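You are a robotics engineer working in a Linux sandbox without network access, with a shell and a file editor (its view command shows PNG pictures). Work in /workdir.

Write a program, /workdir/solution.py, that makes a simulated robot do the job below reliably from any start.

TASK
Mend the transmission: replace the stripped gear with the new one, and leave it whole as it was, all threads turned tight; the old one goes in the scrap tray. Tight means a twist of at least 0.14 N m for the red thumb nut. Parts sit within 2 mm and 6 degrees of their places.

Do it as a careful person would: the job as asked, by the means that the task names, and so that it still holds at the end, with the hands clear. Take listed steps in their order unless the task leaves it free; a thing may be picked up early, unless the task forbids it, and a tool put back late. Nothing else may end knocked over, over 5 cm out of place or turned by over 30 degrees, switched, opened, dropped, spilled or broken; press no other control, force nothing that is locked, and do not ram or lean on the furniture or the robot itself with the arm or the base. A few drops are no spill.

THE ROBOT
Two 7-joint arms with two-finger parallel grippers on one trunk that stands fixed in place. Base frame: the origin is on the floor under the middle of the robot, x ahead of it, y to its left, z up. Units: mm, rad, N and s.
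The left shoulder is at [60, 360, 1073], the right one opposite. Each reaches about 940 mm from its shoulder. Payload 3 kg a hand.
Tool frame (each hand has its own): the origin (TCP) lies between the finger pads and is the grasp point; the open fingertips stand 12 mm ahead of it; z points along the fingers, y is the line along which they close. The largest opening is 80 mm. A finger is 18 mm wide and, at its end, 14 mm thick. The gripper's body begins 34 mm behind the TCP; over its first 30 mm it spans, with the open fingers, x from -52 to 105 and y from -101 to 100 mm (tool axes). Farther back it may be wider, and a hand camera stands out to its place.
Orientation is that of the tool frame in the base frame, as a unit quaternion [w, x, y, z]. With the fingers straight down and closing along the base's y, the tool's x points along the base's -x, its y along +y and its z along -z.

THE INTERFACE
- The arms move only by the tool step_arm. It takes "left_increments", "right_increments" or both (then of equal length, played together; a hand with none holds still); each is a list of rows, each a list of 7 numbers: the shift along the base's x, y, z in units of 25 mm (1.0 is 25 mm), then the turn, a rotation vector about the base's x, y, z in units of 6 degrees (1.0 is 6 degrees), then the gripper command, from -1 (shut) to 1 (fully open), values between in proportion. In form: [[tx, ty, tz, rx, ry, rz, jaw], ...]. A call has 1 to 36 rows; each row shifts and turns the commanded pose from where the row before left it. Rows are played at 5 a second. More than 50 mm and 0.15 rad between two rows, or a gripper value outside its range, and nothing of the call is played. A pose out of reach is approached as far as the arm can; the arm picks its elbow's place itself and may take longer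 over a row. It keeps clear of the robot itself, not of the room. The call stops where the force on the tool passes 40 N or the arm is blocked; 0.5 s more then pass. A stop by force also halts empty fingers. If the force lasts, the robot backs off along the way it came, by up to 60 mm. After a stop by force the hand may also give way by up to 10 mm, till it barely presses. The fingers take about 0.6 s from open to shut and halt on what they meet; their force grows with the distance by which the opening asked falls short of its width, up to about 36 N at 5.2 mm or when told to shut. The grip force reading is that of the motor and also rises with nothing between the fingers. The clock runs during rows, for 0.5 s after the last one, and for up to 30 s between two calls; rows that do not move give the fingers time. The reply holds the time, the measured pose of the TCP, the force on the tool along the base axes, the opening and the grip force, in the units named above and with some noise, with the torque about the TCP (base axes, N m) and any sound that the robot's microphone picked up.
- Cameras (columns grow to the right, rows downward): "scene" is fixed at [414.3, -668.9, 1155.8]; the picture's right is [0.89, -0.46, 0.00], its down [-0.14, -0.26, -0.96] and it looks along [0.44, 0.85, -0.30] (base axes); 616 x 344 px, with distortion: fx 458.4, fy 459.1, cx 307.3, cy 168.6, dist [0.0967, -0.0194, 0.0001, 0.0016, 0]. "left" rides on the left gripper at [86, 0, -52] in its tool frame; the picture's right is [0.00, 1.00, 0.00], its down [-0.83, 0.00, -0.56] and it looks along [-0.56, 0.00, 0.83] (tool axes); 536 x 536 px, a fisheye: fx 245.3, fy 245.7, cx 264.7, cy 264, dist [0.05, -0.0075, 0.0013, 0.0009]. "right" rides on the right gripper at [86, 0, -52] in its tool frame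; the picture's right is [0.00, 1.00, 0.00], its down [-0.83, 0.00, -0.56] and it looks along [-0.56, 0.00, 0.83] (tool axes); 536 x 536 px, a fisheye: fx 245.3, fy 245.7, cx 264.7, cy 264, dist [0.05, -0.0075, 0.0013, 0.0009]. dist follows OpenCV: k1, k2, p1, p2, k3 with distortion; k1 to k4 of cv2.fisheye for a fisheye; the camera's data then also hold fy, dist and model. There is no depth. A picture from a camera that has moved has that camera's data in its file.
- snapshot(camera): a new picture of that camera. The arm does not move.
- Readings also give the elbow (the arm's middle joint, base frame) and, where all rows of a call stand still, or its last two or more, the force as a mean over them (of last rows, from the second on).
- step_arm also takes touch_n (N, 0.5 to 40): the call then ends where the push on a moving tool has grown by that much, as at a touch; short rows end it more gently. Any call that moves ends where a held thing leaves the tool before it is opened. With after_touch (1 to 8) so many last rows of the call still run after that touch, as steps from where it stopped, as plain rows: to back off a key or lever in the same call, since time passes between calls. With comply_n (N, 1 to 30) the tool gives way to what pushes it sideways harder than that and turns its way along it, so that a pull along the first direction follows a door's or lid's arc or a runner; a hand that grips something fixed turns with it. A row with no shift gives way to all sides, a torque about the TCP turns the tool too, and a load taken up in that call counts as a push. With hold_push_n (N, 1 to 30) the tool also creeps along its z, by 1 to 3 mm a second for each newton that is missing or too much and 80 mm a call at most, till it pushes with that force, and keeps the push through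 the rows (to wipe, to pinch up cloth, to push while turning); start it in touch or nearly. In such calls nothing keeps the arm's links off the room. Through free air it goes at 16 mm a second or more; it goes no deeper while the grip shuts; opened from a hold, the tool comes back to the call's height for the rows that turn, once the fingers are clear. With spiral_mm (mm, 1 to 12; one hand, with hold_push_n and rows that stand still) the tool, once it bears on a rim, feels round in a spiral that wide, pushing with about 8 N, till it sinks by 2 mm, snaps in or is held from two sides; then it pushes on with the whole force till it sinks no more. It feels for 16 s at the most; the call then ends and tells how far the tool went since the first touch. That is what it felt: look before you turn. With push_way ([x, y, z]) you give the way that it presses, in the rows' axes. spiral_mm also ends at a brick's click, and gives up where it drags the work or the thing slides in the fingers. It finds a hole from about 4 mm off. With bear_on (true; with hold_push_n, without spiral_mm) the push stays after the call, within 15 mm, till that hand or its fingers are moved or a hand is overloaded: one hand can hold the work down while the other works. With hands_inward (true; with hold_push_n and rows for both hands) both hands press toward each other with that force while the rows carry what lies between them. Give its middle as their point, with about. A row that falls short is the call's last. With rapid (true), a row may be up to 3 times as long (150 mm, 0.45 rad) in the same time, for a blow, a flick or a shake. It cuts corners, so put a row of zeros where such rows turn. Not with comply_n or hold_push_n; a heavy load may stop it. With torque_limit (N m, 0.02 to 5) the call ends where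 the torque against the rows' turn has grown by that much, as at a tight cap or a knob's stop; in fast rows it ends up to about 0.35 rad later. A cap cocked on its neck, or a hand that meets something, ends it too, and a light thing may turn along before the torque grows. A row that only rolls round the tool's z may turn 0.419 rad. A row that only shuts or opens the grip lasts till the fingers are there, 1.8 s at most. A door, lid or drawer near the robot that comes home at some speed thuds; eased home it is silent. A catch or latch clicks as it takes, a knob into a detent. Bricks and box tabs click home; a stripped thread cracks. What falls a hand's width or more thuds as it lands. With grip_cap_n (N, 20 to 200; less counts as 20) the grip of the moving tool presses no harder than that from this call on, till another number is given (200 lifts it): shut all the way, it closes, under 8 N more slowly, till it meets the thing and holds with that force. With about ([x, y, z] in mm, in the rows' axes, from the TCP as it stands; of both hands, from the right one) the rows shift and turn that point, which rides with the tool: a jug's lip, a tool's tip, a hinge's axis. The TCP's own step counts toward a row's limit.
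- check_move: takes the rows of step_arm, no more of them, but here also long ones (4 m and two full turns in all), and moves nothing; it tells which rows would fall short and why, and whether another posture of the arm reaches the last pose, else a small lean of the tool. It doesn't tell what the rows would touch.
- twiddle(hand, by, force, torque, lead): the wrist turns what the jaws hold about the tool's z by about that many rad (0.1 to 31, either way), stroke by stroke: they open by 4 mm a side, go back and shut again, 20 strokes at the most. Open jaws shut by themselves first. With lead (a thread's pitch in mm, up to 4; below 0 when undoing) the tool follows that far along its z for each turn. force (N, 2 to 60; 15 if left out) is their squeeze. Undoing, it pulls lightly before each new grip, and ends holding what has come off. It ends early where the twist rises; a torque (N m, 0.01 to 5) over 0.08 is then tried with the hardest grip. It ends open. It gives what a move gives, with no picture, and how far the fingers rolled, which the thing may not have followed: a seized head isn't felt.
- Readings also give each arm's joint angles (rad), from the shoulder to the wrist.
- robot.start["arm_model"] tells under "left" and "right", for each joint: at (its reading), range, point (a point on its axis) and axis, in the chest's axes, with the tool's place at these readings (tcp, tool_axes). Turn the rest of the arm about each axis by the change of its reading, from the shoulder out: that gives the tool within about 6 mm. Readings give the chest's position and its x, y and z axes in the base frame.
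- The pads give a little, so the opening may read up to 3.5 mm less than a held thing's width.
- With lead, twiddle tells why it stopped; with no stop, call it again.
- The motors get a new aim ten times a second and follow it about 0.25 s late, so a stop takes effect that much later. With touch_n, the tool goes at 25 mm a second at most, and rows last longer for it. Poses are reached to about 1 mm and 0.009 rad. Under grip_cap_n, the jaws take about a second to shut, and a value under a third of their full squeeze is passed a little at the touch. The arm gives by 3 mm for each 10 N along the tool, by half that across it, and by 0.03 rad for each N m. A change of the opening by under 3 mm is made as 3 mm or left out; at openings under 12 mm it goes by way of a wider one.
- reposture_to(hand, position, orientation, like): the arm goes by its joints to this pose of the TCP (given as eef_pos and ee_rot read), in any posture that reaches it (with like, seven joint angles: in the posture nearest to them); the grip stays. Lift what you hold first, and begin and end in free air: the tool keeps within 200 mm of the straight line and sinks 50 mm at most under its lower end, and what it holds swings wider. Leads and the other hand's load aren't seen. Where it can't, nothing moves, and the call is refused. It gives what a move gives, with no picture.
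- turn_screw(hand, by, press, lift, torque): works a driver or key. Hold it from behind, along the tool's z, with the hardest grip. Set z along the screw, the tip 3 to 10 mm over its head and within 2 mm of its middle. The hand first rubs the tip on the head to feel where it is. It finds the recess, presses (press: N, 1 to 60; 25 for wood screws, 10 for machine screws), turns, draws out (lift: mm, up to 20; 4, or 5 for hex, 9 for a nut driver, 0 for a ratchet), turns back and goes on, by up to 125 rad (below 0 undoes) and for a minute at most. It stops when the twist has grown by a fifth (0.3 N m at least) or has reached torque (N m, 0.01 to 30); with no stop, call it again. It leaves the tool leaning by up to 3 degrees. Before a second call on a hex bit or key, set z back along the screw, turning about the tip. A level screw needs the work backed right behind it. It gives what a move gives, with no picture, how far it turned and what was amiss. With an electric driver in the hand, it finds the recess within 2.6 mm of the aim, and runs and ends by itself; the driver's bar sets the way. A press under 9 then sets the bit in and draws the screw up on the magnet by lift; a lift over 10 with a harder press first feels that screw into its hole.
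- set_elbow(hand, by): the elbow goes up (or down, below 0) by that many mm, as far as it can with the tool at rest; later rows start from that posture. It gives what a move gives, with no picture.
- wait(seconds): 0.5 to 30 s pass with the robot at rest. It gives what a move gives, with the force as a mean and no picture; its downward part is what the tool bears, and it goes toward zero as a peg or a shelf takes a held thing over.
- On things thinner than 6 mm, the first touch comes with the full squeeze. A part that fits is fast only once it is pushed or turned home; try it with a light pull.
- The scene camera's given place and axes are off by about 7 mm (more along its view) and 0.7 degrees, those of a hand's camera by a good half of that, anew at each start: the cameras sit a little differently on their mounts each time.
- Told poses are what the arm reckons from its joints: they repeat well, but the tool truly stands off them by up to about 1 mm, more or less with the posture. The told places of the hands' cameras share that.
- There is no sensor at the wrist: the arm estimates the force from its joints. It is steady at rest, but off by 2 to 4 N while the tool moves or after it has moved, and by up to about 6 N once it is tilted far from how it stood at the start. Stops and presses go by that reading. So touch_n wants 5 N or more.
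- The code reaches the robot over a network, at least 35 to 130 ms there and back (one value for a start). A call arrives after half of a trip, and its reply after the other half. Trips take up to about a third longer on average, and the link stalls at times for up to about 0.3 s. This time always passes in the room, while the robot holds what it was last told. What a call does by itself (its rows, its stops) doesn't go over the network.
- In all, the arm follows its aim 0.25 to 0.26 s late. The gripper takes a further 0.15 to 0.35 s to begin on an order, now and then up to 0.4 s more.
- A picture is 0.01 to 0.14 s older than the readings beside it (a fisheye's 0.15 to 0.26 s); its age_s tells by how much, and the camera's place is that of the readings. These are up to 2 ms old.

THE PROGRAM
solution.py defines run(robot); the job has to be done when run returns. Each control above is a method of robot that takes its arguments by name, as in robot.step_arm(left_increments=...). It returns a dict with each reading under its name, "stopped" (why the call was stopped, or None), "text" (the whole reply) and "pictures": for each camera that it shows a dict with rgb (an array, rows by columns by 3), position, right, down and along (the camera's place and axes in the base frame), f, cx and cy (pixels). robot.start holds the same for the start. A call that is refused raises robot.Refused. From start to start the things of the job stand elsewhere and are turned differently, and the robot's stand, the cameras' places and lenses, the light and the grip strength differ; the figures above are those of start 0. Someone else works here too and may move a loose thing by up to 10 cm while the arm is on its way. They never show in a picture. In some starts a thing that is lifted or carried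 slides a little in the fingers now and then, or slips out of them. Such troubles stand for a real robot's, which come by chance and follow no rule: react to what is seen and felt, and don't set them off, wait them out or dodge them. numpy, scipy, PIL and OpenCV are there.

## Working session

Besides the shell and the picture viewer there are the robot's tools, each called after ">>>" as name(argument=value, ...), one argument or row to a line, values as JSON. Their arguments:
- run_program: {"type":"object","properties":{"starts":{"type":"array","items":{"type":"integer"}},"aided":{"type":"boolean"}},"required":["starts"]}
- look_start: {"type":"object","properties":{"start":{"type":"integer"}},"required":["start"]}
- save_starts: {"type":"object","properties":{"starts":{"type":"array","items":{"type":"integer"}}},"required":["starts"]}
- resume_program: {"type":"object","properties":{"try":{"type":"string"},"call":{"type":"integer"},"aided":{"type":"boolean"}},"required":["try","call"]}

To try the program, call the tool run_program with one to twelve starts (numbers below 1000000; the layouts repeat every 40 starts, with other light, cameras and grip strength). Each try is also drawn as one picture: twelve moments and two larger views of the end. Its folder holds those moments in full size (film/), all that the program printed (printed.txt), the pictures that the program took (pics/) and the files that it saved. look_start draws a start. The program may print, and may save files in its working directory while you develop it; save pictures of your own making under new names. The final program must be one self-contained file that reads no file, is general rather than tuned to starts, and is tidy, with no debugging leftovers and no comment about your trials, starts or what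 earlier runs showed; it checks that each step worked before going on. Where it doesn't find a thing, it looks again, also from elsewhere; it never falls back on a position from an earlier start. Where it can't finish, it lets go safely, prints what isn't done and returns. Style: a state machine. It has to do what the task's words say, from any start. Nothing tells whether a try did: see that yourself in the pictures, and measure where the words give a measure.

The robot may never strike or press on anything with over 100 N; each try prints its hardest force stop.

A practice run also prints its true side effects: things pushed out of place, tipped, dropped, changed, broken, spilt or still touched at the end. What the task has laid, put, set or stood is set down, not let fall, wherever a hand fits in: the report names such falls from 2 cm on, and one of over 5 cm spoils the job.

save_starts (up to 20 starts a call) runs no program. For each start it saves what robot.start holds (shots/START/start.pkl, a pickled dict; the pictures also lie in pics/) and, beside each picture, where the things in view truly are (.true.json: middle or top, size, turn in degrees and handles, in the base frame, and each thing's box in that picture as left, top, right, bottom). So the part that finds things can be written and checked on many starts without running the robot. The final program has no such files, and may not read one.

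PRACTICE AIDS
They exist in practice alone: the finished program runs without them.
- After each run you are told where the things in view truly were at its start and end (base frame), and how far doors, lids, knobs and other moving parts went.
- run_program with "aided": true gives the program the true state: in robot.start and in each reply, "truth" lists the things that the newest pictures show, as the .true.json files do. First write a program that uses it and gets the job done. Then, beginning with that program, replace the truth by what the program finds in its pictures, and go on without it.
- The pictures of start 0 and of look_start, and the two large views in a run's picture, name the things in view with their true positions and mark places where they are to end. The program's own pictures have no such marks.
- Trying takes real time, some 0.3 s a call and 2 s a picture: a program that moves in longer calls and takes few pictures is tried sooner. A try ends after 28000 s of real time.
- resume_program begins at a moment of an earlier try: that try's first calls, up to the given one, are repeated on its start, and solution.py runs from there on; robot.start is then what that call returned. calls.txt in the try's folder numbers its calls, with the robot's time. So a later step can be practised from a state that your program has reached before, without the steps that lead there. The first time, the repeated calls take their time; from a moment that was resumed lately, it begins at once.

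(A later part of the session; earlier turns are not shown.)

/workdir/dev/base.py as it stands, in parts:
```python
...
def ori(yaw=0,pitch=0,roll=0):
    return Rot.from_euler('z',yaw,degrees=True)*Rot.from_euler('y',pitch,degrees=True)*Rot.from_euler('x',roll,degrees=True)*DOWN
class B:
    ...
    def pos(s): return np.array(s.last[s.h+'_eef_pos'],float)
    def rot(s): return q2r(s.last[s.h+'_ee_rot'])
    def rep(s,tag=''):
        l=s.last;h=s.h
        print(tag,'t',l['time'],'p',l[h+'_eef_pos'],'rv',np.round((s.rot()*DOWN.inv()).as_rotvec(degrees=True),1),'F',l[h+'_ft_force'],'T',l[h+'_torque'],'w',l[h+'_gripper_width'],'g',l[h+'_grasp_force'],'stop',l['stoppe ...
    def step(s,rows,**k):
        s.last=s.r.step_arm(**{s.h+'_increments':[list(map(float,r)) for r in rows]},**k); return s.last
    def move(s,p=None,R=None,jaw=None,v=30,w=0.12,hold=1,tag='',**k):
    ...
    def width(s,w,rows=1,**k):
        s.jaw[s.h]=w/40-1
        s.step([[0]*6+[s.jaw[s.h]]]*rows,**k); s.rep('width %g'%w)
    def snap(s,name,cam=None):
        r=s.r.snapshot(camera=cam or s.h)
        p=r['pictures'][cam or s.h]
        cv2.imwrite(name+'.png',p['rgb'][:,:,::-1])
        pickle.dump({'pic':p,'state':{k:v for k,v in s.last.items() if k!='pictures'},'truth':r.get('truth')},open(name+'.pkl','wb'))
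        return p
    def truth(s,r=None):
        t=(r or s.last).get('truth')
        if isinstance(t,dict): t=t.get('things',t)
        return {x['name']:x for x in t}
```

```bash
cd /workdir/runs/005_start2; grep -v -E '^(left_|chest|right_(joint|elbow|ee_rot))' printed.txt | head -60; cat calls.txt | cut -c1-150 | tail -8; python3 - <<'E'
import cv2,numpy as np
ims=[cv2.imread(f'b{i}.png') for i in (0,2,3,5,6,7)]
cv2.imwrite('/workdir/m.png',np.vstack([np.hstack(ims[:3]),np.hstack(ims[3:])]))
E
```

```text
move t 3.4 p [734.9, -50.7, 899.2] rv [0.  0.1 0.1] F [-0.8, 0.3, 0.3] T [-0.06, -0.4, 0.19] w 79.9 g 0.0 stop None snd None
move t 4.4 p [735.3, -50.0, 900.6] rv [0.  0.  0.1] F [-0.2, -0.7, 0.6] T [0.02, -0.3, 0.12] w 56.1 g 0.0 stop None snd None
move t 6.5 p [735.3, -50.3, 847.0] rv [ 0.   0.  -0.2] F [2.1, 0.8, 1.7] T [-0.1, 0.06, 0.09] w 56.1 g 0.0 stop None snd None
move t 7.5 p [735.2, -50.1, 847.1] rv [0.  0.  0.1] F [1.4, 0.7, 1.3] T [-0.1, -0.02, 0.09] w 56.1 g 0.0 stop None snd None
width 0 t 11.2 p [735.3, -50.4, 847.0] rv [0.  0.1 0.1] F [-1.1, -1.6, 2.1] T [-0.09, -0.03, 0.1] w 34.0 g 20.7 stop None snd None
time: 11.2
right_eef_pos: [735.3, -50.4, 847.0]
right_ft_force: [-1.1, -1.6, 2.1]
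right_mean force: [0.24, -0.38, 1.73]
right_torque: [-0.09, -0.03, 0.1]
right_gripper_width: 34.0
right_grasp_force: 20.7
right joints allow a turn about the tool's z of: [1.92, -4.538]
move t 12.7 p [735.3, -50.4, 847.0] rv [0.  0.1 0.1] F [-0.3, -1.3, 0.4] T [-0.07, -0.04, 0.11] w 34.0 g 20.8 stop None snd None
move t 14.1 p [734.9, -49.6, 850.2] rv [0.  0.1 0.1] F [0.4, -0.3, 1.5] T [-0.09, -0.1, 0.0] w 34.0 g 20.6 stop None snd None
move t 15.4 p [734.9, -49.7, 851.2] rv [0.  0.1 0.1] F [0.0, 0.0, 1.2] T [-0.14, -0.15, -0.01] w 34.0 g 20.2 stop None snd None
move t 16.8 p [735.3, -49.7, 853.1] rv [0.  0.1 0.1] F [0.0, 0.0, 1.2] T [-0.08, -0.17, 0.01] w 34.0 g 20.8 stop None snd None
move t 18.2 p [735.0, -49.8, 855.0] rv [0.  0.1 0.1] F [0.7, -0.5, 1.1] T [-0.02, -0.13, -0.03] w 34.0 g 20.6 stop None snd None
move t 19.6 p [735.2, -49.7, 855.9] rv [0.  0.1 0.1] F [0.5, -0.8, 0.9] T [0.03, -0.1, -0.02] w 34.0 g 21.0 stop None snd None
   TRUE clear gear hood {'centre': [735.0, -59.0, 837.0], 'size': [87.0, 67.0, 52.0], 'yaw': -90.0, 'tilt': 0, 'foot_top_z': [811.0, 864.0]}
   TRUE transmission {'centre': [735.0, -47.0, 797.0], 'size': [128.0, 76.0, 98.0], 'yaw': -90.0, 'tilt': 0, 'foot_top_z': [748.0, 846.0]}
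move t 21.9 p [735.0, -49.6, 920.5] rv [0.  0.1 0.1] F [0.5, 0.8, 1.6] T [-0.07, 0.01, -0.06] w 34.0 g 20.9 stop None snd None
move t 23.8 p [675.0, -160.8, 920.2] rv [-0.1  0.1  0.1] F [0.3, -0.4, 2.0] T [0.03, 0.02, -0.03] w 34.0 g 20.4 stop None snd None
move t 25.6 p [674.8, -159.5, 800.2] rv [0.  0.  0.1] F [-0.2, -0.5, 0.8] T [-0.03, -0.13, -0.1] w 34.0 g 20.4 stop None snd None
move t 28.5 p [675.1, -159.5, 793.2] rv [0.  0.1 0.1] F [-0.2, -0.4, 1.2] T [0.05, -0.16, -0.03] w 34.0 g 20.7 stop stopped in row 11 (right hand): the force on the tool changed by as much as was asked; the commanded pose now lies on the row's line, as far along as the tool got snd None
time: 28.5
right_eef_pos: [675.1, -159.5, 793.2]
right_ft_force: [-0.2, -0.4, 1.2]
right_torque: [0.05, -0.16, -0.03]
right_gripper_width: 34.0
right_grasp_force: 20.7
right joints allow a turn about the tool's z of: [2.269, -4.538]
stopped in row 11 (right hand): the force on the tool changed by as much as was asked; the commanded pose now lies on the row's line, as far along as the tool got
width 60 t 30.1 p [675.1, -159.5, 793.2] rv [0.  0.1 0.1] F [0.0, -0.1, 0.7] T [0.04, -0.16, -0.02] w 60.1 g 0.1 stop None snd None
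move t 31.8 p [674.5, -159.5, 899.9] rv [0.  0.  0.1] F [-1.0, -0.4, 0.5] T [0.3, -0.13, 0.04] w 60.1 g 0.0 stop None snd None
   TRUE clear gear hood {'centre': [675.0, -169.0, 774.0], 'size': [87.0, 67.0, 52.0], 'yaw': -90.0, 'tilt': 0, 'foot_top_z': [748.0, 800.0]}
   TRUE transmission {'centre': [735.0, -47.0, 797.0], 'size': [128.0, 76.0, 98.0], 'yaw': -90.0, 'tilt': 0, 'foot_top_z': [748.0, 846.0]}
move t 34.1 p [735.4, -49.9, 899.3] rv [0.1 0.1 0. ] F [1.3, -0.5, 2.6] T [0.05, -0.08, 0.19] w 47.9 g 0.1 stop None snd None
move t 36.3 p [734.5, -49.8, 846.8] rv [-0.2 -0.3 -0.1] F [0.5, 0.0, 2.0] T [-0.1, -0.1, 0.0] w 47.9 g 0.0 stop None snd None
move t 37.3 p [735.1, -50.4, 845.5] rv [0.  0.2 0. ] F [0.6, 0.4, 2.2] T [-0.2, 0.0, -0.11] w 47.9 g 0.0 stop None snd None
time: 62.6
right_eef_pos: [736.1, -49.8, 847.9]
right_ft_force: [0.9, 0.0, 1.3]
right_mean force: [0.93, -0.03, 1.28]
right_torque: [0.07, -0.21, -0.11]
right_gripper_width: 34.3
right_grasp_force: 0.1
fingers rolled: -6.283
strokes: 3
   TRUE red thumb nut {'centre': [735.0, -49.0, 842.0], 'size': [22.0, 22.0, 14.0], 'yaw': -91.0, 'tilt': 0, 'foot_top_z': [835.0, 849.0]}
   TRUE transmission {'centre': [735.0, -47.0, 797.0], 'size': [128.0, 76.0, 98.0], 'yaw': -90.0, 'tilt': 0, 'foot_top_z': [748.0, 846.0]}
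25 34.1 s step_arm
26 34.2 s snapshot
27 36.3 s step_arm
28 37.3 s step_arm
29 37.3 s snapshot
30 62.6 s twiddle
31 62.7 s snapshot
32 62.8 s snapshot
```

View /workdir/m.png

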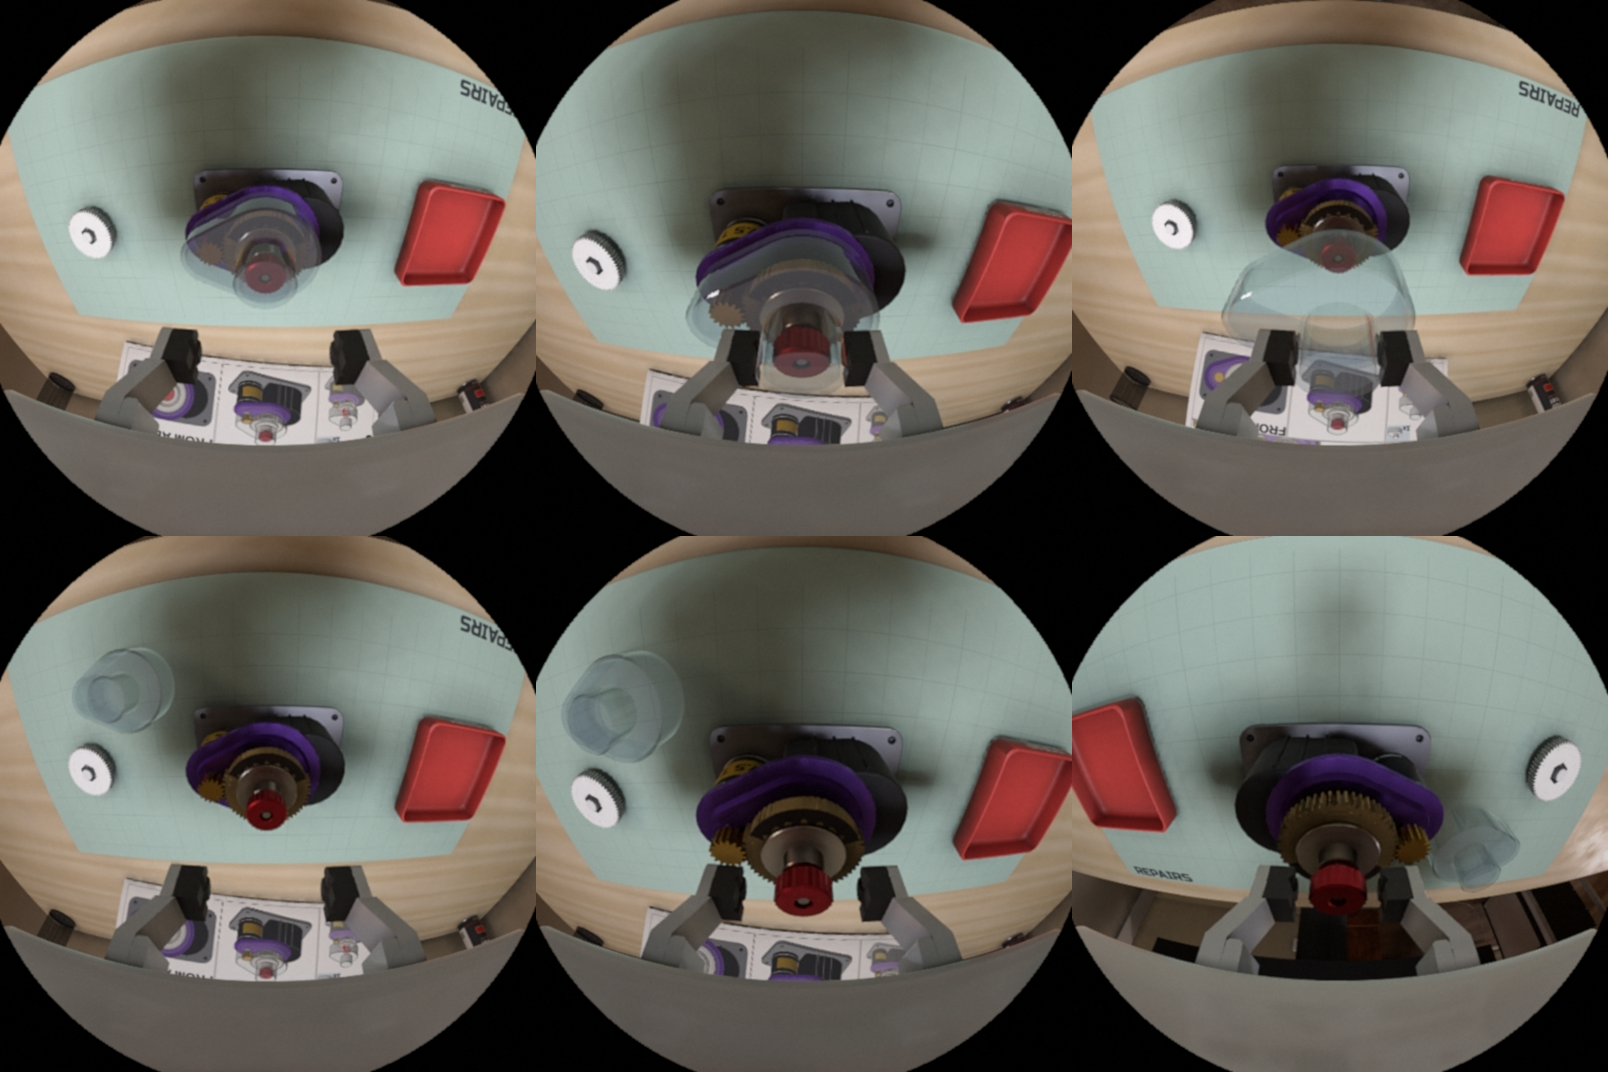

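```bash
cd /workdir; cat > dev/e3.py <<'E'
def tr(b,*names):
    r=b.r.snapshot(camera=b.h)
    T=b.truth(r)
    for n in names: print('   TRUE',n,{k:v for k,v in T.get(n,{}).items() if k not in('name','box','size')})
def tail(b): print('  >>',' | '.join(b.last['text'].split('chest axes')[1].split('\n')[1:]))
def run(robot):
    b=B(robot)
    b.last=robot.wait(seconds=0.5)
    N=np.array([735,-50,841.])
    for i in range(6):
        b.last=robot.twiddle(hand='right',by=-18,force=20,lead=-1.0); b.rep('tw'); tail(b); tr(b,'red thumb nut','transmission','pressure plate')
        if b.last['right_gripper_width']<25: break
    print({k:v for k,v in b.last.items() if not k.startswith(('left','right','truth','text'))})
    b.snap('c0')
    b.jaw['right']=-1
    b.move(b.pos()+[0,0,25],v=5); b.snap('c1')
    print(b.last['right_joint angles'], b.last["right joints allow a turn about the tool's z of"])
E
cat dev/base.py dev/e3.py > solution.py
```

```text
(no output)
```

>>> resume_program(
  try="runs/005_start2",
  call=32,
  aided=true,
)

```text
start 2: the program ran to its end; ended at 215 s after 8 calls; force stops 0; side effects: spur nut is still touched; picture: runs/006_start2/film.png
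truly, at the start (base frame, mm): new gear middle [750.0, -230.0, 759.0], turned -90.0 degrees; pressure plate middle [735.0, -50.0, 828.0], turned -90.0 degrees; red thumb nut middle [735.0, -50.0, 841.0], turned -90.0 degrees; clear gear hood middle [735.0, -60.0, 828.0], turned -90.0 degrees; stripped gear middle [735.0, -50.0, 818.0], turned -90.0 degrees; spur scrap top [750.0, 145.0, 752.0], turned -90.0 degrees; scrap tray middle [750.0, 145.0, 760.0], turned -90.0 degrees; transmission middle [735.0, -48.0, 797.0], turned -90.0 degrees
truly, at the end (base frame, mm): new gear middle [750.0, -230.0, 759.0], turned -90.0 degrees; pressure plate middle [735.0, -50.0, 828.0], turned -90.0 degrees; red thumb nut middle [735.0, -49.0, 876.0], turned -54.0 degrees; clear gear hood middle [675.0, -169.0, 774.0], turned -90.0 degrees; stripped gear middle [735.0, -50.0, 818.0], turned -90.0 degrees; spur scrap top [750.0, 145.0, 752.0], turned -90.0 degrees; transmission middle [735.0, -48.0, 797.0], turned -90.0 degrees; repair board middle [740.0, -50.0, 753.0], turned -90.0 degrees; scrap tray middle [750.0, 145.0, 760.0], turned -90.0 degrees; transmission leaflet middle [1072.0, -77.0, 873.0], turned -99.0 degrees
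tw t 139.2 p [734.8, -50.2, 851.9] rv [   1.    -0.4 -129.7] F [-1.2, 0.7, 0.8] T [-0.1, -0.24, -0.1] w 34.3 g 0.1 stop None snd None
  >> fingers rolled: -16.581 | strokes: 6
   TRUE red thumb nut {'centre': [735.0, -50.0, 844.0], 'yaw': 139.0, 'tilt': 0, 'foot_top_z': [837.0, 851.0]}
   TRUE transmission {'centre': [735.0, -48.0, 797.0], 'yaw': -90.0, 'tilt': 0, 'foot_top_z': [748.0, 846.0]}
   TRUE pressure plate {'centre': [735.0, -50.0, 828.0], 'yaw': -89.0, 'tilt': 0, 'foot_top_z': [822.0, 834.0]}
tw t 212.9 p [734.6, -49.9, 861.1] rv [ 1.300e+00  1.000e-01 -1.303e+02] F [0.6, -0.6, 1.0] T [-0.16, -0.03, -0.1] w 20.8 g 20.1 stop it has come off its thread and is still held snd None
  >> fingers rolled: -15.708 | strokes: 6 | stopped: it has come off its thread and is still held
   TRUE red thumb nut {'centre': [735.0, -49.0, 852.0], 'yaw': -54.0, 'tilt': 0, 'foot_top_z': [844.0, 859.0]}
   TRUE transmission {'centre': [735.0, -48.0, 797.0], 'yaw': -90.0, 'tilt': 0, 'foot_top_z': [748.0, 846.0]}
   TRUE pressure plate {'centre': [735.0, -50.0, 828.0], 'yaw': -90.0, 'tilt': 0, 'foot_top_z': [822.0, 834.0]}
{'stopped': 'it has come off its thread and is still held', 'time': 212.9, 'chest position': [-0.0, -0.2, 1072.9], 'chest axes': [[1.0, 0.0, 0.0], [0.0, 1.0, 0.0], [0.0, 0.0, 1.0]], 'fingers rolled': -15.708, 'strokes': 6, 'pictures': {}}
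move t 214.9 p [734.7, -50.0, 885.8] rv [ 1.300e+00  1.000e-01 -1.303e+02] F [0.6, 0.1, 2.1] T [-0.1, 0.07, -0.12] w 20.8 g 18.7 stop None snd None
[-0.031, 0.932, 0.668, 1.323, -0.6, 1.07, -3.293] [5.934, -0.349]
```

```bash
cd /workdir; cat >> dev/base.py <<'E'
def tr(b,*names):
    r=b.r.snapshot(camera=b.h)
    T=b.truth(r)
    for n in names: print('   TRUE',n,{k:v for k,v in T.get(n,{}).items() if k not in('name','box','size')})
def tail(b): print('  >>',' | '.join(b.last['text'].split('chest axes')[1].split('\n')[1:]))
E
cat > dev/e4.py <<'E'
def run(robot):
    b=B(robot)
    b.last=robot.wait(seconds=0.5)
    b.jaw['right']=-1
    N=np.array([735,-50,841.])
    b.move([N[0],N[1],890],ori()); b.snap('d0')
    b.move([N[0]-100,N[1]+20,890]); b.move([N[0]-100,N[1]+20,775]); b.snap('d1')
    b.move([N[0]-100,N[1]+20,755],v=1,touch_n=6)
    b.width(40,rows=3); b.snap('d2'); b.move([N[0]-100,N[1]+20,890]); tr(b,'red thumb nut')
    b.move([N[0],N[1],890],ori()); b.snap('d3')
    b.move([N[0],N[1],838.5],ori(),v=10); b.move([N[0],N[1],838.5],ori()); b.snap('d4')
    b.width(0,rows=3,grip_cap_n=20); b.snap('d5')
    b.move(b.pos()+[0,0,40],v=3); b.snap('d6'); tr(b,'pressure plate')
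    b.move([N[0]-100,N[1]+90,890]); b.move([N[0]-100,N[1]+90,775]); b.snap('d7')
    b.move([N[0]-100,N[1]+90,755],v=1,touch_n=6)
    b.width(40,rows=3);  b.move([N[0]-100,N[1]+90,890]); tr(b,'pressure plate')
    b.move([N[0],N[1],880],ori(),jaw=0.8); b.snap('d8')
    b.move([N[0],N[1],880],ori(-90)); 
    b.move([N[0],N[1],823],ori(-90),v=10); b.move([N[0],N[1],823],ori(-90)); b.snap('d9')
    b.width(0,rows=3,grip_cap_n=20); b.snap('d10')
    b.move(b.pos()+[0,0,10],v=1); b.move(b.pos()+[0,0,40],v=5); b.snap('d11'); tr(b,'stripped gear','transmission')
    b.move([N[0],N[1],900],ori(0)); b.snap('d12')
    b.move([N[0]+55,N[1],872],ori(0)); b.snap('d13')
E
cat dev/base.py dev/e4.py > solution.py
```

```text
(no output)
```

>>> resume_program(
  try="runs/006_start2",
  call=40,
  aided=true,
)

```text
start 2: the program ran to its end; ended at 264 s after 44 calls; force stops 0; side effects: none; picture: runs/007_start2/film.png
truly, at the start (base frame, mm): new gear middle [750.0, -230.0, 759.0], turned -90.0 degrees; pressure plate middle [735.0, -50.0, 828.0], turned -90.0 degrees; red thumb nut middle [735.0, -50.0, 841.0], turned -90.0 degrees; clear gear hood middle [735.0, -60.0, 828.0], turned -90.0 degrees; stripped gear middle [735.0, -50.0, 818.0], turned -90.0 degrees; spur scrap top [750.0, 145.0, 752.0], turned -90.0 degrees; scrap tray middle [750.0, 145.0, 760.0], turned -90.0 degrees; transmission middle [735.0, -48.0, 797.0], turned -90.0 degrees
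truly, at the end (base frame, mm): new gear middle [750.0, -230.0, 759.0], turned -90.0 degrees; pressure plate middle [736.0, -50.0, 828.0], turned -93.0 degrees; red thumb nut middle [635.0, -26.0, 755.0], turned -21.0 degrees; clear gear hood middle [675.0, -169.0, 774.0], turned -90.0 degrees; stripped gear middle [735.0, -50.0, 818.0], turned -91.0 degrees; spur scrap top [750.0, 145.0, 752.0], turned -90.0 degrees; transmission middle [735.0, -48.0, 797.0], turned -90.0 degrees; repair board middle [740.0, -50.0, 753.0], turned -90.0 degrees; scrap tray middle [750.0, 145.0, 760.0], turned -90.0 degrees; transmission leaflet middle [1072.0, -77.0, 873.0], turned -99.0 degrees
1, -0.28] w 0.0 g 0.1 stop None snd None
   TRUE pressure plate {'centre': [736.0, -50.0, 828.0], 'yaw': -93.0, 'tilt': 0, 'foot_top_z': [822.0, 834.0]}
move t 238.4 p [634.6, 40.5, 889.9] rv [  4.3  -3.4 -83.7] F [0.2, -0.5, 2.7] T [0.01, 0.07, -0.13] w 0.0 g 0.0 stop None snd None
move t 240.0 p [635.8, 39.6, 775.3] rv [  4.3  -3.4 -83.7] F [0.4, 0.9, 1.1] T [-0.27, -0.05, -0.1] w 0.0 g 0.0 stop None snd None
move t 244.3 p [635.3, 39.6, 761.4] rv [  4.3  -3.4 -83.7] F [0.1, 0.5, 1.7] T [-0.24, -0.14, 0.0] w 0.0 g 0.2 stop stopped in row 18 (right hand): the force on the tool changed by as much as was asked; the commanded pose now lies on the row's line, as far along as the tool got snd None
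width 40 t 246.1 p [636.6, 39.3, 763.4] rv [  4.3  -3.4 -83.7] F [2.8, 0.5, 4.8] T [-0.24, -0.15, 0.04] w 39.6 g 0.0 stop None snd None
move t 247.9 p [633.6, 40.2, 887.9] rv [  4.4  -3.4 -83.7] F [0.4, -0.3, 1.4] T [-0.05, -0.14, 0.08] w 39.9 g 0.0 stop None snd None
   TRUE pressure plate {'centre': [736.0, -50.0, 828.0], 'yaw': -93.0, 'tilt': 0, 'foot_top_z': [822.0, 834.0]}
move t 249.3 p [637.1, 36.7, 887.1] rv [  4.5  -3.2 -80.7] F [1.0, 0.4, 1.4] T [0.0, 0.0, -0.03] w 71.9 g 0.0 stop None snd None
move t 250.2 p [639.6, 34.5, 887.3] rv [  4.5  -3.2 -80.7] F [0.7, 0.0, 1.4] T [0.0, -0.09, -0.04] w 71.9 g 0.1 stop None snd None
move t 251.0 p [641.7, 31.9, 886.2] rv [  4.5  -3.2 -81.2] F [-0.3, 0.5, 2.3] T [-0.1, -0.19, 0.01] w 71.9 g 0.0 stop None snd None
move t 251.8 p [644.8, 29.1, 884.1] rv [  4.5  -3.4 -81.7] F [-0.7, 0.3, 2.1] T [-0.07, -0.32, -0.04] w 71.9 g 0.0 stop None snd None
width 0 t 257.9 p [644.9, 29.0, 884.2] rv [  4.5  -3.4 -81.7] F [-0.8, 0.4, 2.0] T [-0.09, -0.34, -0.04] w 0.0 g 18.5 stop None snd None
move t 260.8 p [645.3, 28.6, 894.3] rv [  4.5  -3.4 -81.7] F [0.0, 1.1, 2.3] T [-0.07, -0.08, -0.16] w 0.0 g 18.0 stop None snd None
move t 262.2 p [645.2, 28.7, 911.2] rv [  4.5  -3.4 -81.7] F [-1.1, 0.1, 2.0] T [0.07, -0.24, -0.24] w 0.0 g 18.2 stop None snd None
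   TRUE stripped gear {'centre': [735.0, -50.0, 818.0], 'yaw': -91.0, 'tilt': 0, 'foot_top_z': [814.0, 822.0]}
   TRUE transmission {'centre': [735.0, -48.0, 797.0], 'yaw': -90.0, 'tilt': 0, 'foot_top_z': [748.0, 846.0]}
move t 263.2 p [645.2, 28.8, 911.1] rv [  4.5  -3.4 -81.7] F [-1.1, 0.2, 2.0] T [0.07, -0.24, -0.22] w 0.0 g 18.2 stop None snd None
move t 264.1 p [645.1, 28.8, 911.0] rv [  4.5  -3.4 -81.7] F [-1.1, 0.1, 1.9] T [0.07, -0.24, -0.23] w 0.0 g 18.3 stop None snd None
```

```bash
cd /workdir/runs/007_start2; head -20 printed.txt | cut -c1-420; cat calls.txt | sed -n 40,60p; python3 - <<'E'
import pickle
for n in ('d0','d1','d3','d4','d8'):
    s=pickle.load(open(n+'.pkl','rb'))['state']; print(s['right_joint angles'],s['right_elbow'])
print(s['text'])
E
```

```text
move t 218.0 p [735.5, -50.6, 887.0] rv [  0.9   0.4 -98. ] F [1.0, -0.3, 1.4] T [0.03, 0.04, 0.03] w 20.8 g 19.4 stop None snd None
move t 219.7 p [634.2, -29.5, 890.1] rv [  1.    0.3 -97.5] F [0.8, 0.2, 2.0] T [-0.17, 0.07, 0.08] w 20.8 g 19.8 stop None snd None
move t 221.3 p [634.3, -27.6, 784.6] rv [  4.4  -3.1 -97.7] F [-6.7, 0.4, 21.1] T [-0.5, -2.29, -0.19] w 20.8 g 19.5 stop None snd None
move t 223.3 p [635.1, -27.1, 782.0] rv [  5.6  -4.2 -97.8] F [-4.0, 1.0, 2.4] T [-0.3, -0.6, -0.27] w 20.8 g 19.5 stop stopped in row 7 (right hand): the force on the tool changed by as much as was asked; the commanded pose now lies on the row's line, as far along as the tool got snd None
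width 40 t 224.9 p [634.9, -27.0, 782.3] rv [  5.6  -3.9 -97.8] F [-1.3, 1.1, 1.5] T [-0.26, -0.37, -0.14] w 39.9 g 0.1 stop None snd None
move t 226.6 p [635.5, -30.4, 889.4] rv [  5.5  -3.6 -97.8] F [-0.7, -0.7, 1.5] T [-0.06, 0.11, -0.07] w 39.9 g 0.0 stop None snd None
   TRUE red thumb nut {'centre': [635.0, -26.0, 755.0], 'yaw': -21.0, 'tilt': 0, 'foot_top_z': [748.0, 762.0]}
move t 227.9 p [649.7, -33.4, 889.5] rv [  4.4  -3.3 -83.5] F [-0.6, 0.0, 1.4] T [-0.03, 0.05, -0.01] w 39.9 g 0.2 stop None snd None
move t 228.8 p [649.6, -33.3, 889.8] rv [  4.4  -3.3 -83.7] F [-0.7, 0.0, 1.6] T [-0.04, 0.07, 0.0] w 39.9 g 0.1 stop None snd None
move t 229.6 p [649.6, -33.3, 889.8] rv [  4.4  -3.3 -83.8] F [-0.7, 0.0, 1.6] T [-0.03, 0.06, -0.01] w 39.9 g 0.1 stop None snd None
width 0 t 233.1 p [649.6, -33.3, 889.8] rv [  4.4  -3.3 -83.8] F [-0.7, 0.0, 1.6] T [-0.04, 0.07, 0.0] w 0.0 g 0.1 stop None snd None
move t 236.8 p [649.3, -33.2, 927.2] rv [  4.4  -3.3 -83.8] F [0.6, 0.1, 1.8] T [-0.01, -0.01, -0.28] w 0.0 g 0.1 stop None snd None
   TRUE pressure plate {'centre': [736.0, -50.0, 828.0], 'yaw': -93.0, 'tilt': 0, 'foot_top_z': [822.0, 834.0]}
move t 238.4 p [634.6, 40.5, 889.9] rv [  4.3  -3.4 -83.7] F [0.2, -0.5, 2.7] T [0.01, 0.07, -0.13] w 0.0 g 0.0 stop None snd None
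move t 240.0 p [635.8, 39.6, 775.3] rv [  4.3  -3.4 -83.7] F [0.4, 0.9, 1.1] T [-0.27, -0.05, -0.1] w 0.0 g 0.0 stop None snd None
move t 244.3 p [635.3, 39.6, 761.4] rv [  4.3  -3.4 -83.7] F [0.1, 0.5, 1.7] T [-0.24, -0.14, 0.0] w 0.0 g 0.2 stop stopped in row 18 (right hand): the force on the tool changed by as much as was asked; the commanded pose now lies on the row's line, as far along as the tool got snd None
width 40 t 246.1 p [636.6, 39.3, 763.4] rv [  4.3  -3.4 -83.7] F [2.8, 0.5, 4.8] T [-0.24, -0.15, 0.04] w 39.6 g 0.0 stop None snd None
move t 247.9 p [633.6, 40.2, 887.9] rv [  4.4  -3.4 -83.7] F [0.4, -0.3, 1.4] T [-0.05, -0.14, 0.08] w 39.9 g 0.0 stop None snd None
   TRUE pressure plate {'centre': [736.0, -50.0, 828.0], 'yaw': -93.0, 'tilt': 0, 'foot_top_z': [822.0, 834.0]}
move t 249.3 p [637.1, 36.7, 887.1] rv [  4.5  -3.2 -80.7] F [1.0, 0.4, 1.4] T [0.0, 0.0, -0.03] w 71.9 g 0.0 stop None snd None
40 215.0 s snapshot
41 216.1 s wait
42 218.0 s step_arm
43 218.1 s snapshot
44 219.7 s step_arm
45 221.3 s step_arm
46 221.3 s snapshot
47 223.3 s step_arm
48 224.9 s step_arm
49 225.0 s snapshot
50 226.6 s step_arm
51 226.7 s snapshot
52 227.9 s step_arm
53 228.0 s snapshot
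54 228.8 s step_arm
55 229.6 s step_arm
56 229.7 s snapshot
57 233.1 s step_arm
58 233.2 s snapshot
59 236.8 s step_arm
60 236.9 s snapshot
[-0.323, 1.571, 1.618, 1.255, -1.585, 1.6, -3.643] [386.0, -382.0, 1077.0]
[-0.456, 1.442, 1.288, 1.693, -1.55, 1.241, -3.351] [379.1, -428.0, 1091.0]
[-0.51, 1.497, 1.555, 1.689, -1.573, 1.497, -3.641] [375.1, -441.9, 1095.0]
[-0.508, 1.496, 1.555, 1.688, -1.573, 1.497, -3.639] [375.2, -440.9, 1095.1]
[-0.333, 1.484, 1.531, 1.567, -1.559, 1.482, -3.639] [384.9, -384.9, 1097.0]
time: 249.3
left_eef_pos: [515.8, 214.3, 1058.2]
left_ee_rot: [0.0, -0.001, 1.0, -0.001]
left_ft_force: [-1.6, 0.5, -0.8]
left_torque: [-0.06, -0.03, -0.01]
left_gripper_width: 79.9
left_grasp_force: 0.0
left_joint angles: [0.199, -0.192, 0.106, 2.321, 0.024, 1.011, 0.291]
left_elbow: [78.1, 346.9, 1398.9]
right_eef_pos: [637.1, 36.7, 887.1]
right_ee_rot: [0.026, 0.647, 0.761, 0.036]
right_ft_force: [1.0, 0.4, 1.4]
right_torque: [0.0, 0.0, -0.03]
right_gripper_width: 71.9
right_grasp_force: 0.0
right_joint angles: [-0.333, 1.484, 1.531, 1.567, -1.559, 1.482, -3.639]
right_elbow: [384.9, -384.9, 1097.0]
right hand out of reach, approached as far as the arm can: row 1 (row 1: joint 7 at its end (1 is at the shoulder); short by 5.0 mm and 0.052 rad)
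right joints allow a turn about the tool's z of: [5.76, 0.0]
chest position: [0.1, -0.0, 1073.0]
chest axes: [[1.0, 0.0, 0.0], [0.0, 1.0, 0.0], [0.0, 0.0, 1.0]]
```

```bash
cd /workdir; sed -i 's/    b.move(\[N\[0\],N\[1\],890\],ori()); b.snap(.d0.)/    b.move([N[0],N[1],890],ori(120)); b.move([N[0],N[1],890],ori()); b.snap("d0")/; s/ori(-90)/ori(90)/g' dev/e4.py; grep -n d0 dev/e4.py; cat dev/base.py dev/e4.py > solution.py
```

```text
6:    b.move([N[0],N[1],890],ori(120)); b.move([N[0],N[1],890],ori()); b.snap("d0")
```

>>> resume_program(
  try="runs/006_start2",
  call=40,
  aided=true,
)

```text
start 2: the program ran to its end; ended at 279 s after 45 calls; force stops 0; side effects: spur worn is still touched; picture: runs/008_start2/film.png
truly, at the start (base frame, mm): new gear middle [750.0, -230.0, 759.0], turned -90.0 degrees; pressure plate middle [735.0, -50.0, 828.0], turned -90.0 degrees; red thumb nut middle [735.0, -50.0, 841.0], turned -90.0 degrees; clear gear hood middle [735.0, -60.0, 828.0], turned -90.0 degrees; stripped gear middle [735.0, -50.0, 818.0], turned -90.0 degrees; spur scrap top [750.0, 145.0, 752.0], turned -90.0 degrees; scrap tray middle [750.0, 145.0, 760.0], turned -90.0 degrees; transmission middle [735.0, -48.0, 797.0], turned -90.0 degrees
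truly, at the end (base frame, mm): new gear middle [750.0, -230.0, 759.0], turned -90.0 degrees; pressure plate middle [634.0, 40.0, 754.0], turned -90.0 degrees; red thumb nut middle [635.0, -30.0, 755.0], turned 76.0 degrees; clear gear hood middle [675.0, -169.0, 774.0], turned -90.0 degrees; stripped gear middle [789.0, -50.0, 868.0], turned -179.0 degrees; spur scrap top [750.0, 145.0, 752.0], turned -90.0 degrees; transmission middle [735.0, -48.0, 797.0], turned -90.0 degrees; repair board middle [740.0, -50.0, 753.0], turned -90.0 degrees; scrap tray middle [750.0, 145.0, 760.0], turned -90.0 degrees; transmission leaflet middle [1072.0, -77.0, 873.0], turned -99.0 degrees
0.6, 1.5] T [0.05, -0.31, -0.08] w 17.2 g 20.7 stop None snd None
   TRUE pressure plate {'centre': [734.0, -50.0, 869.0], 'yaw': -90.0, 'tilt': 0, 'foot_top_z': [863.0, 875.0]}
move t 248.0 p [635.2, 41.2, 890.2] rv [ 0.3 -0.1  0. ] F [-0.1, -0.4, 1.2] T [-0.07, -0.14, 0.04] w 17.2 g 20.5 stop None snd None
move t 249.6 p [634.5, 39.9, 774.5] rv [ 0.3 -0.2  0. ] F [0.0, 0.9, 1.6] T [0.02, -0.28, -0.04] w 17.2 g 20.6 stop None snd None
move t 253.1 p [634.4, 39.7, 764.6] rv [ 0.3 -0.1  0. ] F [-0.8, -0.7, 2.5] T [0.08, -0.32, 0.26] w 17.2 g 20.8 stop stopped in row 14 (right hand): the force on the tool changed by as much as was asked; the commanded pose now lies on the row's line, as far along as the tool got snd None
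width 40 t 254.7 p [634.4, 39.7, 764.6] rv [ 0.3 -0.1  0. ] F [-0.7, -0.6, 2.4] T [0.08, -0.31, 0.25] w 40.3 g 0.1 stop None snd None
move t 256.5 p [634.9, 39.8, 890.2] rv [ 0.3 -0.1  0. ] F [0.5, -0.5, 0.9] T [0.14, -0.09, -0.14] w 40.3 g 0.0 stop None snd None
   TRUE pressure plate {'centre': [634.0, 40.0, 754.0], 'yaw': -90.0, 'tilt': 0, 'foot_top_z': [748.0, 760.0]}
move t 258.3 p [735.5, -50.5, 879.3] rv [-0.2  0.  -0.2] F [0.3, 0.0, 1.9] T [0.1, -0.01, 0.05] w 72.3 g 0.1 stop None snd None
move t 262.1 p [735.1, -50.0, 881.0] rv [ 0.3  0.1 90.2] F [0.4, 0.2, 2.4] T [0.1, 0.02, 0.03] w 72.3 g 0.1 stop None snd None
move t 264.1 p [735.5, -50.4, 823.3] rv [-0.3 -0.1 90.2] F [-0.2, 0.6, 1.0] T [-0.08, -0.01, -0.03] w 72.3 g 0.0 stop None snd None
move t 265.0 p [734.3, -49.3, 822.4] rv [ 0.1  0.  89.7] F [0.8, 0.2, 0.8] T [-0.02, 0.08, 0.02] w 72.3 g 0.1 stop None snd None
width 0 t 267.6 p [734.5, -49.4, 822.5] rv [ 0.1  0.  89.7] F [1.0, 0.1, 0.6] T [-0.01, 0.11, 0.0] w 53.8 g 20.1 stop None snd None
move t 270.4 p [734.9, -49.5, 832.7] rv [ 0.1  0.  89.7] F [0.7, 0.0, 0.6] T [-0.02, 0.15, -0.16] w 53.8 g 20.5 stop None snd None
move t 272.9 p [734.8, -49.0, 873.2] rv [ 0.1  0.  89.7] F [0.8, 0.5, 1.3] T [-0.04, -0.18, -0.06] w 53.8 g 20.3 stop None snd None
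   TRUE stripped gear {'centre': [734.0, -49.0, 869.0], 'yaw': -89.0, 'tilt': 0, 'foot_top_z': [865.0, 873.0]}
   TRUE transmission {'centre': [735.0, -48.0, 797.0], 'yaw': -90.0, 'tilt': 0, 'foot_top_z': [748.0, 846.0]}
move t 276.6 p [734.4, -50.8, 899.1] rv [ 0.1 -0.1  0.1] F [0.7, -0.4, 1.0] T [0.18, 0.09, -0.05] w 53.8 g 20.3 stop None snd None
move t 278.4 p [790.0, -50.4, 872.0] rv [-0.5  0.2 -0.3] F [-0.3, -0.2, 1.2] T [0.15, -0.12, -0.07] w 53.8 g 20.5 stop None snd None
```

```bash
cd /workdir/runs/008_start2; head -16 printed.txt | cut -c1-220; python3 - <<'E'
import cv2,numpy as np
ims=[cv2.imread(f'd{i}.png') for i in (0,3,6,8,9,11)]
m=np.vstack([np.hstack(ims[:3]),np.hstack(ims[3:])]);m=(255*(m/255.)**0.8).astype(np.uint8)
cv2.imwrite('/workdir/m.png',m)
a=cv2.imread('d13.png')[70:270,150:380]
b=cv2.imread('d12.png')[170:370,150:380]
m=np.hstack([a,b]); m=(255*(m/255.)**0.6).astype(np.uint8)
cv2.imwrite('/workdir/m2.png',cv2.resize(m,None,fx=4,fy=4,interpolation=cv2.INTER_CUBIC))
E
```

```text
move t 220.1 p [734.7, -50.5, 891.0] rv [-1.000e-01 -0.000e+00  1.204e+02] F [-1.5, -0.3, 1.7] T [0.0, -0.2, 0.03] w 20.8 g 19.0 stop None snd None
move t 224.4 p [734.8, -49.7, 889.0] rv [ 0.1 -0.2  0. ] F [0.8, 0.8, 1.2] T [-0.29, 0.0, 0.08] w 20.8 g 19.3 stop None snd None
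move t 226.2 p [634.6, -30.4, 890.0] rv [ 0.1 -0.1 -0.5] F [-0.1, -0.1, 1.7] T [-0.07, -0.05, -0.1] w 20.8 g 19.5 stop None snd None
move t 227.8 p [635.8, -30.2, 775.2] rv [ 0.1 -0.2 -0.5] F [0.4, 0.4, 1.1] T [-0.01, 0.09, 0.18] w 20.8 g 19.6 stop None snd None
move t 231.1 p [635.7, -30.1, 764.0] rv [ 0.1 -0.2 -0.5] F [0.9, -1.0, 1.7] T [-0.03, 0.19, 0.11] w 20.8 g 19.4 stop stopped in row 13 (right hand): the force on the tool changed by as much as was asked; the commanded po
width 40 t 232.7 p [635.7, -30.1, 764.0] rv [ 0.1 -0.2 -0.5] F [0.8, -1.0, 1.4] T [-0.03, 0.19, 0.12] w 39.9 g 0.1 stop None snd None
move t 234.6 p [635.0, -30.0, 890.4] rv [ 0.1 -0.2 -0.5] F [-0.2, 1.1, 0.7] T [-0.24, -0.33, 0.06] w 39.9 g 0.0 stop None snd None
   TRUE red thumb nut {'centre': [635.0, -30.0, 755.0], 'yaw': 76.0, 'tilt': 0, 'foot_top_z': [748.0, 762.0]}
move t 236.3 p [734.9, -50.4, 889.4] rv [-0.1  0.2  0.1] F [0.2, -0.7, 2.1] T [-0.05, 0.02, -0.11] w 39.9 g 0.0 stop None snd None
move t 238.4 p [735.0, -50.2, 838.8] rv [-0.1  0.1  0.1] F [0.3, -0.1, 2.4] T [0.03, 0.09, 0.01] w 39.9 g 0.1 stop None snd None
move t 239.4 p [735.7, -49.1, 839.0] rv [ 0.3 -0.1  0.1] F [0.5, 0.0, 2.4] T [0.03, 0.12, -0.01] w 39.9 g 0.0 stop None snd None
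width 0 t 242.3 p [735.5, -49.5, 838.6] rv [ 0.3 -0.1  0. ] F [1.8, 0.2, 2.5] T [0.06, 0.09, -0.02] w 17.2 g 20.5 stop None snd None
move t 246.0 p [735.2, -49.9, 878.8] rv [ 0.3 -0.1  0. ] F [-0.7, 0.6, 1.5] T [0.05, -0.31, -0.08] w 17.2 g 20.7 stop None snd None
   TRUE pressure plate {'centre': [734.0, -50.0, 869.0], 'yaw': -90.0, 'tilt': 0, 'foot_top_z': [863.0, 875.0]}
move t 248.0 p [635.2, 41.2, 890.2] rv [ 0.3 -0.1  0. ] F [-0.1, -0.4, 1.2] T [-0.07, -0.14, 0.04] w 17.2 g 20.5 stop None snd None
move t 249.6 p [634.5, 39.9, 774.5] rv [ 0.3 -0.2  0. ] F [0.0, 0.9, 1.6] T [0.02, -0.28, -0.04] w 17.2 g 20.6 stop None snd None
```

View /workdir/m.png

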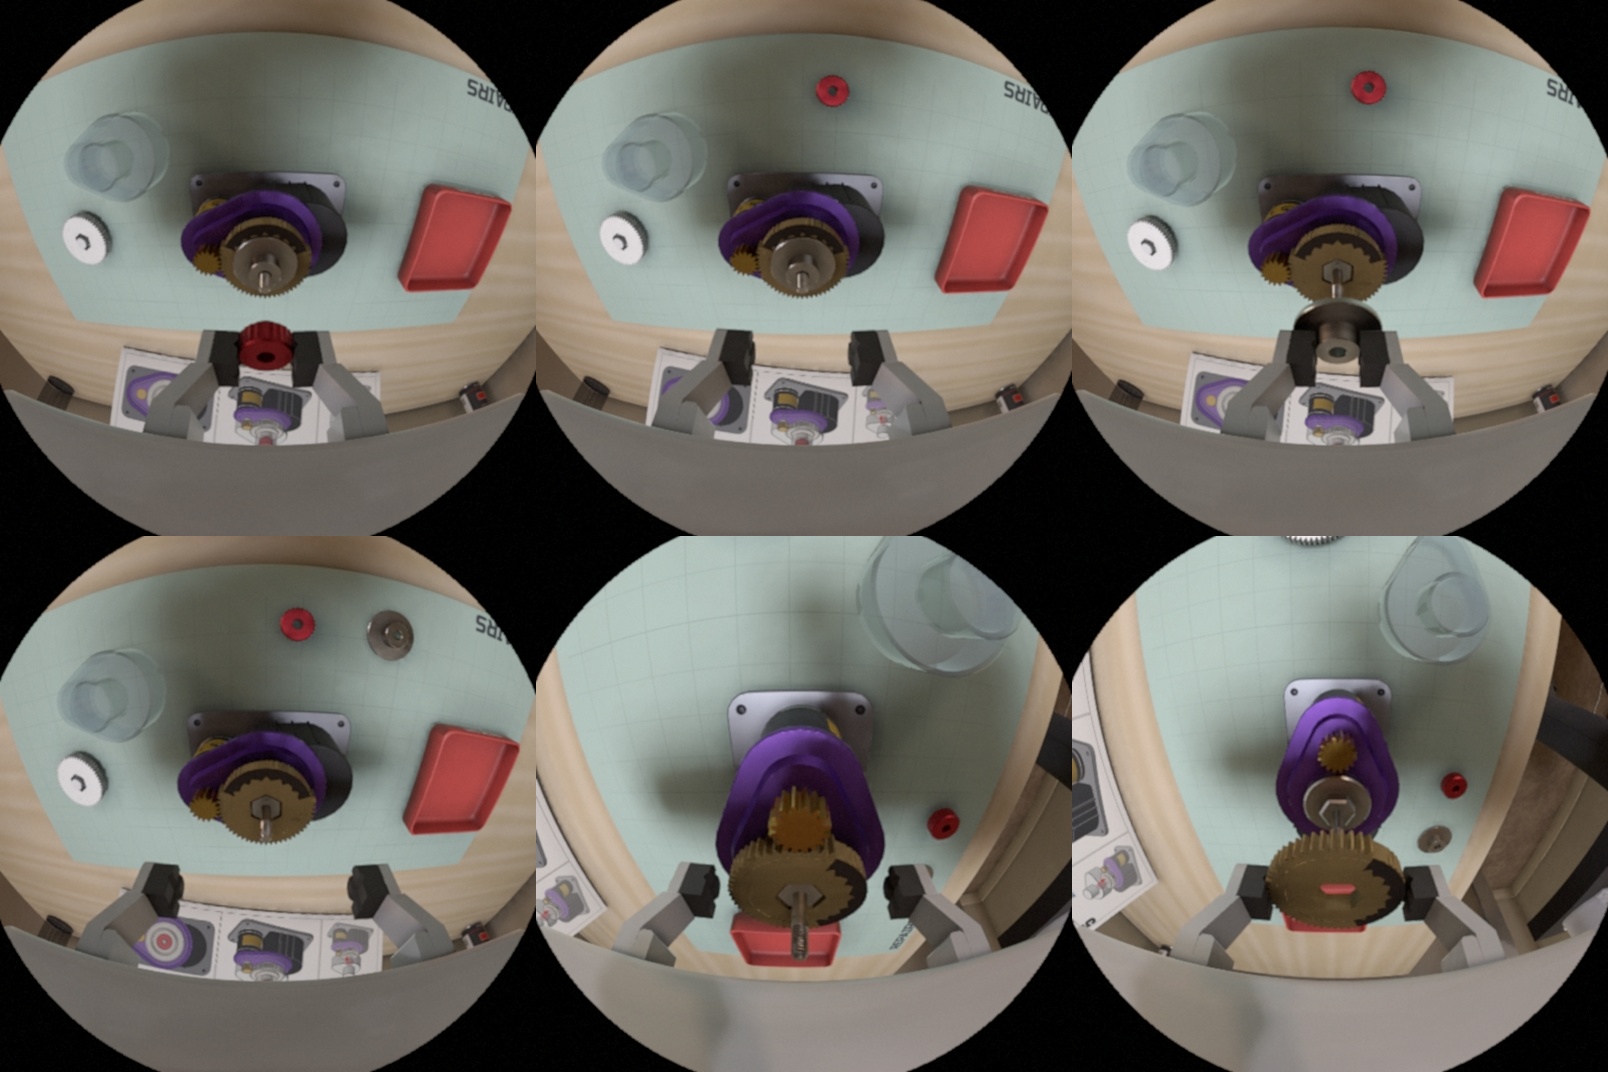

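View /workdir/m2.png

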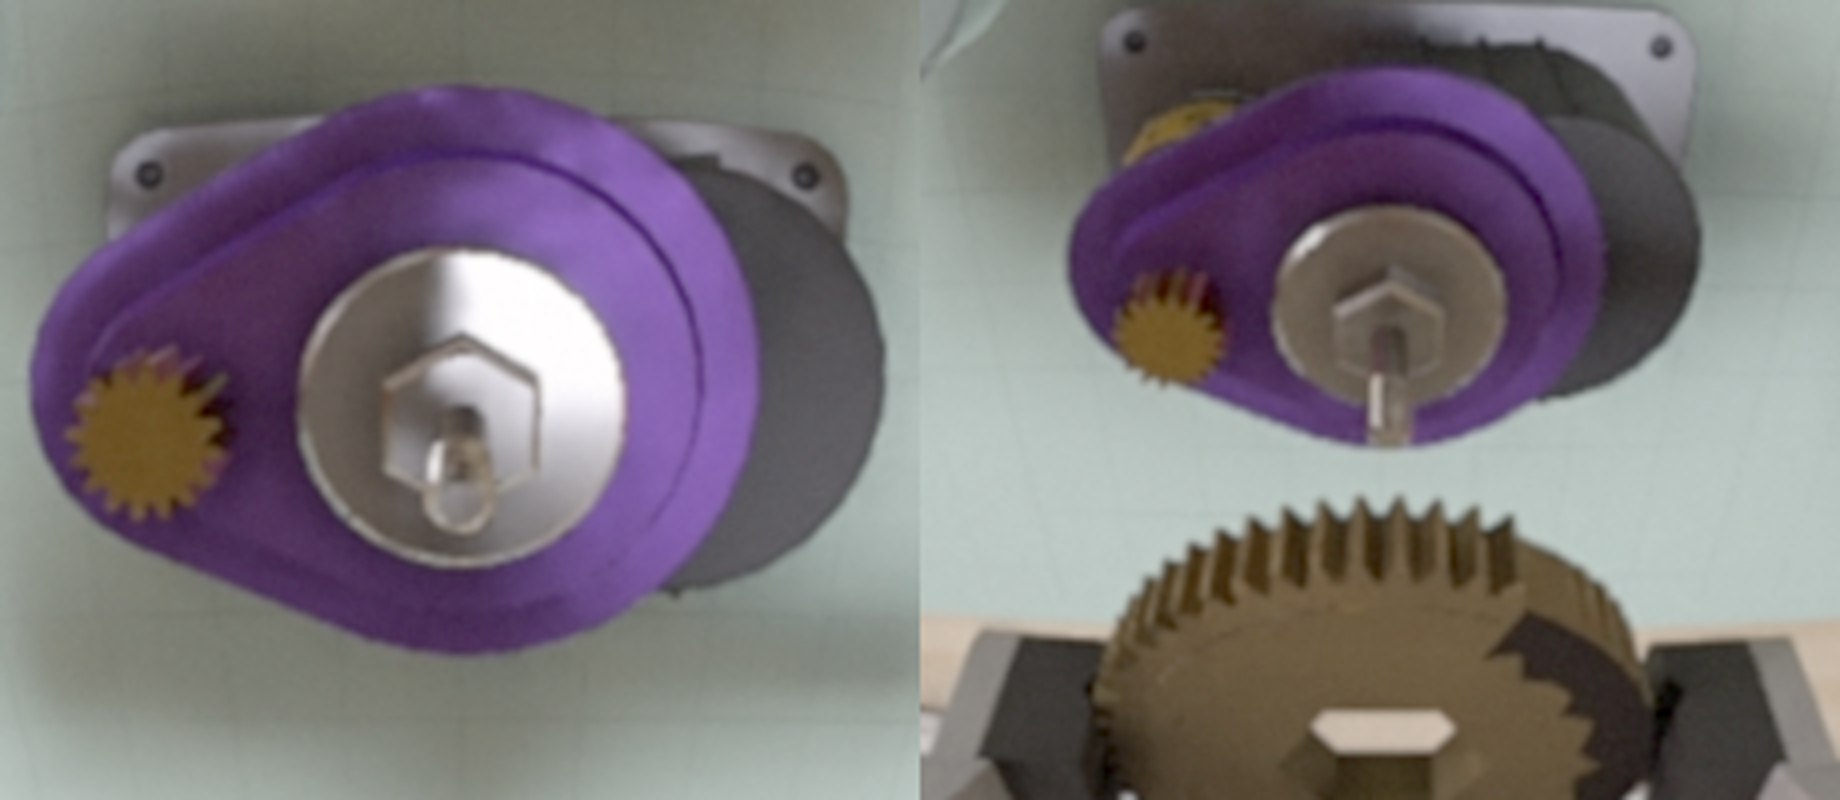

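```bash
cd /workdir; tail -3 runs/008_start2/calls.txt; cat > dev/e5.py <<'E'
def run(robot):
    b=B(robot)
    b.last=robot.wait(seconds=0.5)
    b.jaw['right']=-1
    N=np.array([735,-50,841.])
    b.move([N[0],N[1],875],ori(90))
    p0=b.pos()
    def raw(d,n=1,hold=0,**k):
        b.step([[*(np.array(d)/25/n),0,0,0,-1]]*n+[[0]*6+[-1]]*hold,**k); print('raw',d,np.round(b.pos()-p0,1),np.round((b.rot()*ori(90).inv()).as_rotvec(degrees=True),2),b.last['right_ft_force'],b.last['time'])
    raw([0,0,0]); raw([0,0,0],hold=5)
    for i in range(8): raw([0.25,0,0])
    for i in range(8): raw([-0.25,0,0])
    for i in range(6): raw([0,0.25,0])
    for i in range(6): raw([0,-0.25,0])
    for i in range(4):
        raw([0,0,20],2); raw([0,0,-20],2)
    for i in range(3):
        raw([0,0,20],2); raw([0,0,-20],10)
    for i in range(2):
        raw([30,0,0],2); raw([-30,0,0],2)
        raw([-30,0,0],2); raw([30,0,0],2)
E
cat dev/base.py dev/e5.py > solution.py
```

```text
83 276.7 s snapshot
84 278.4 s step_arm
85 278.5 s snapshot
```

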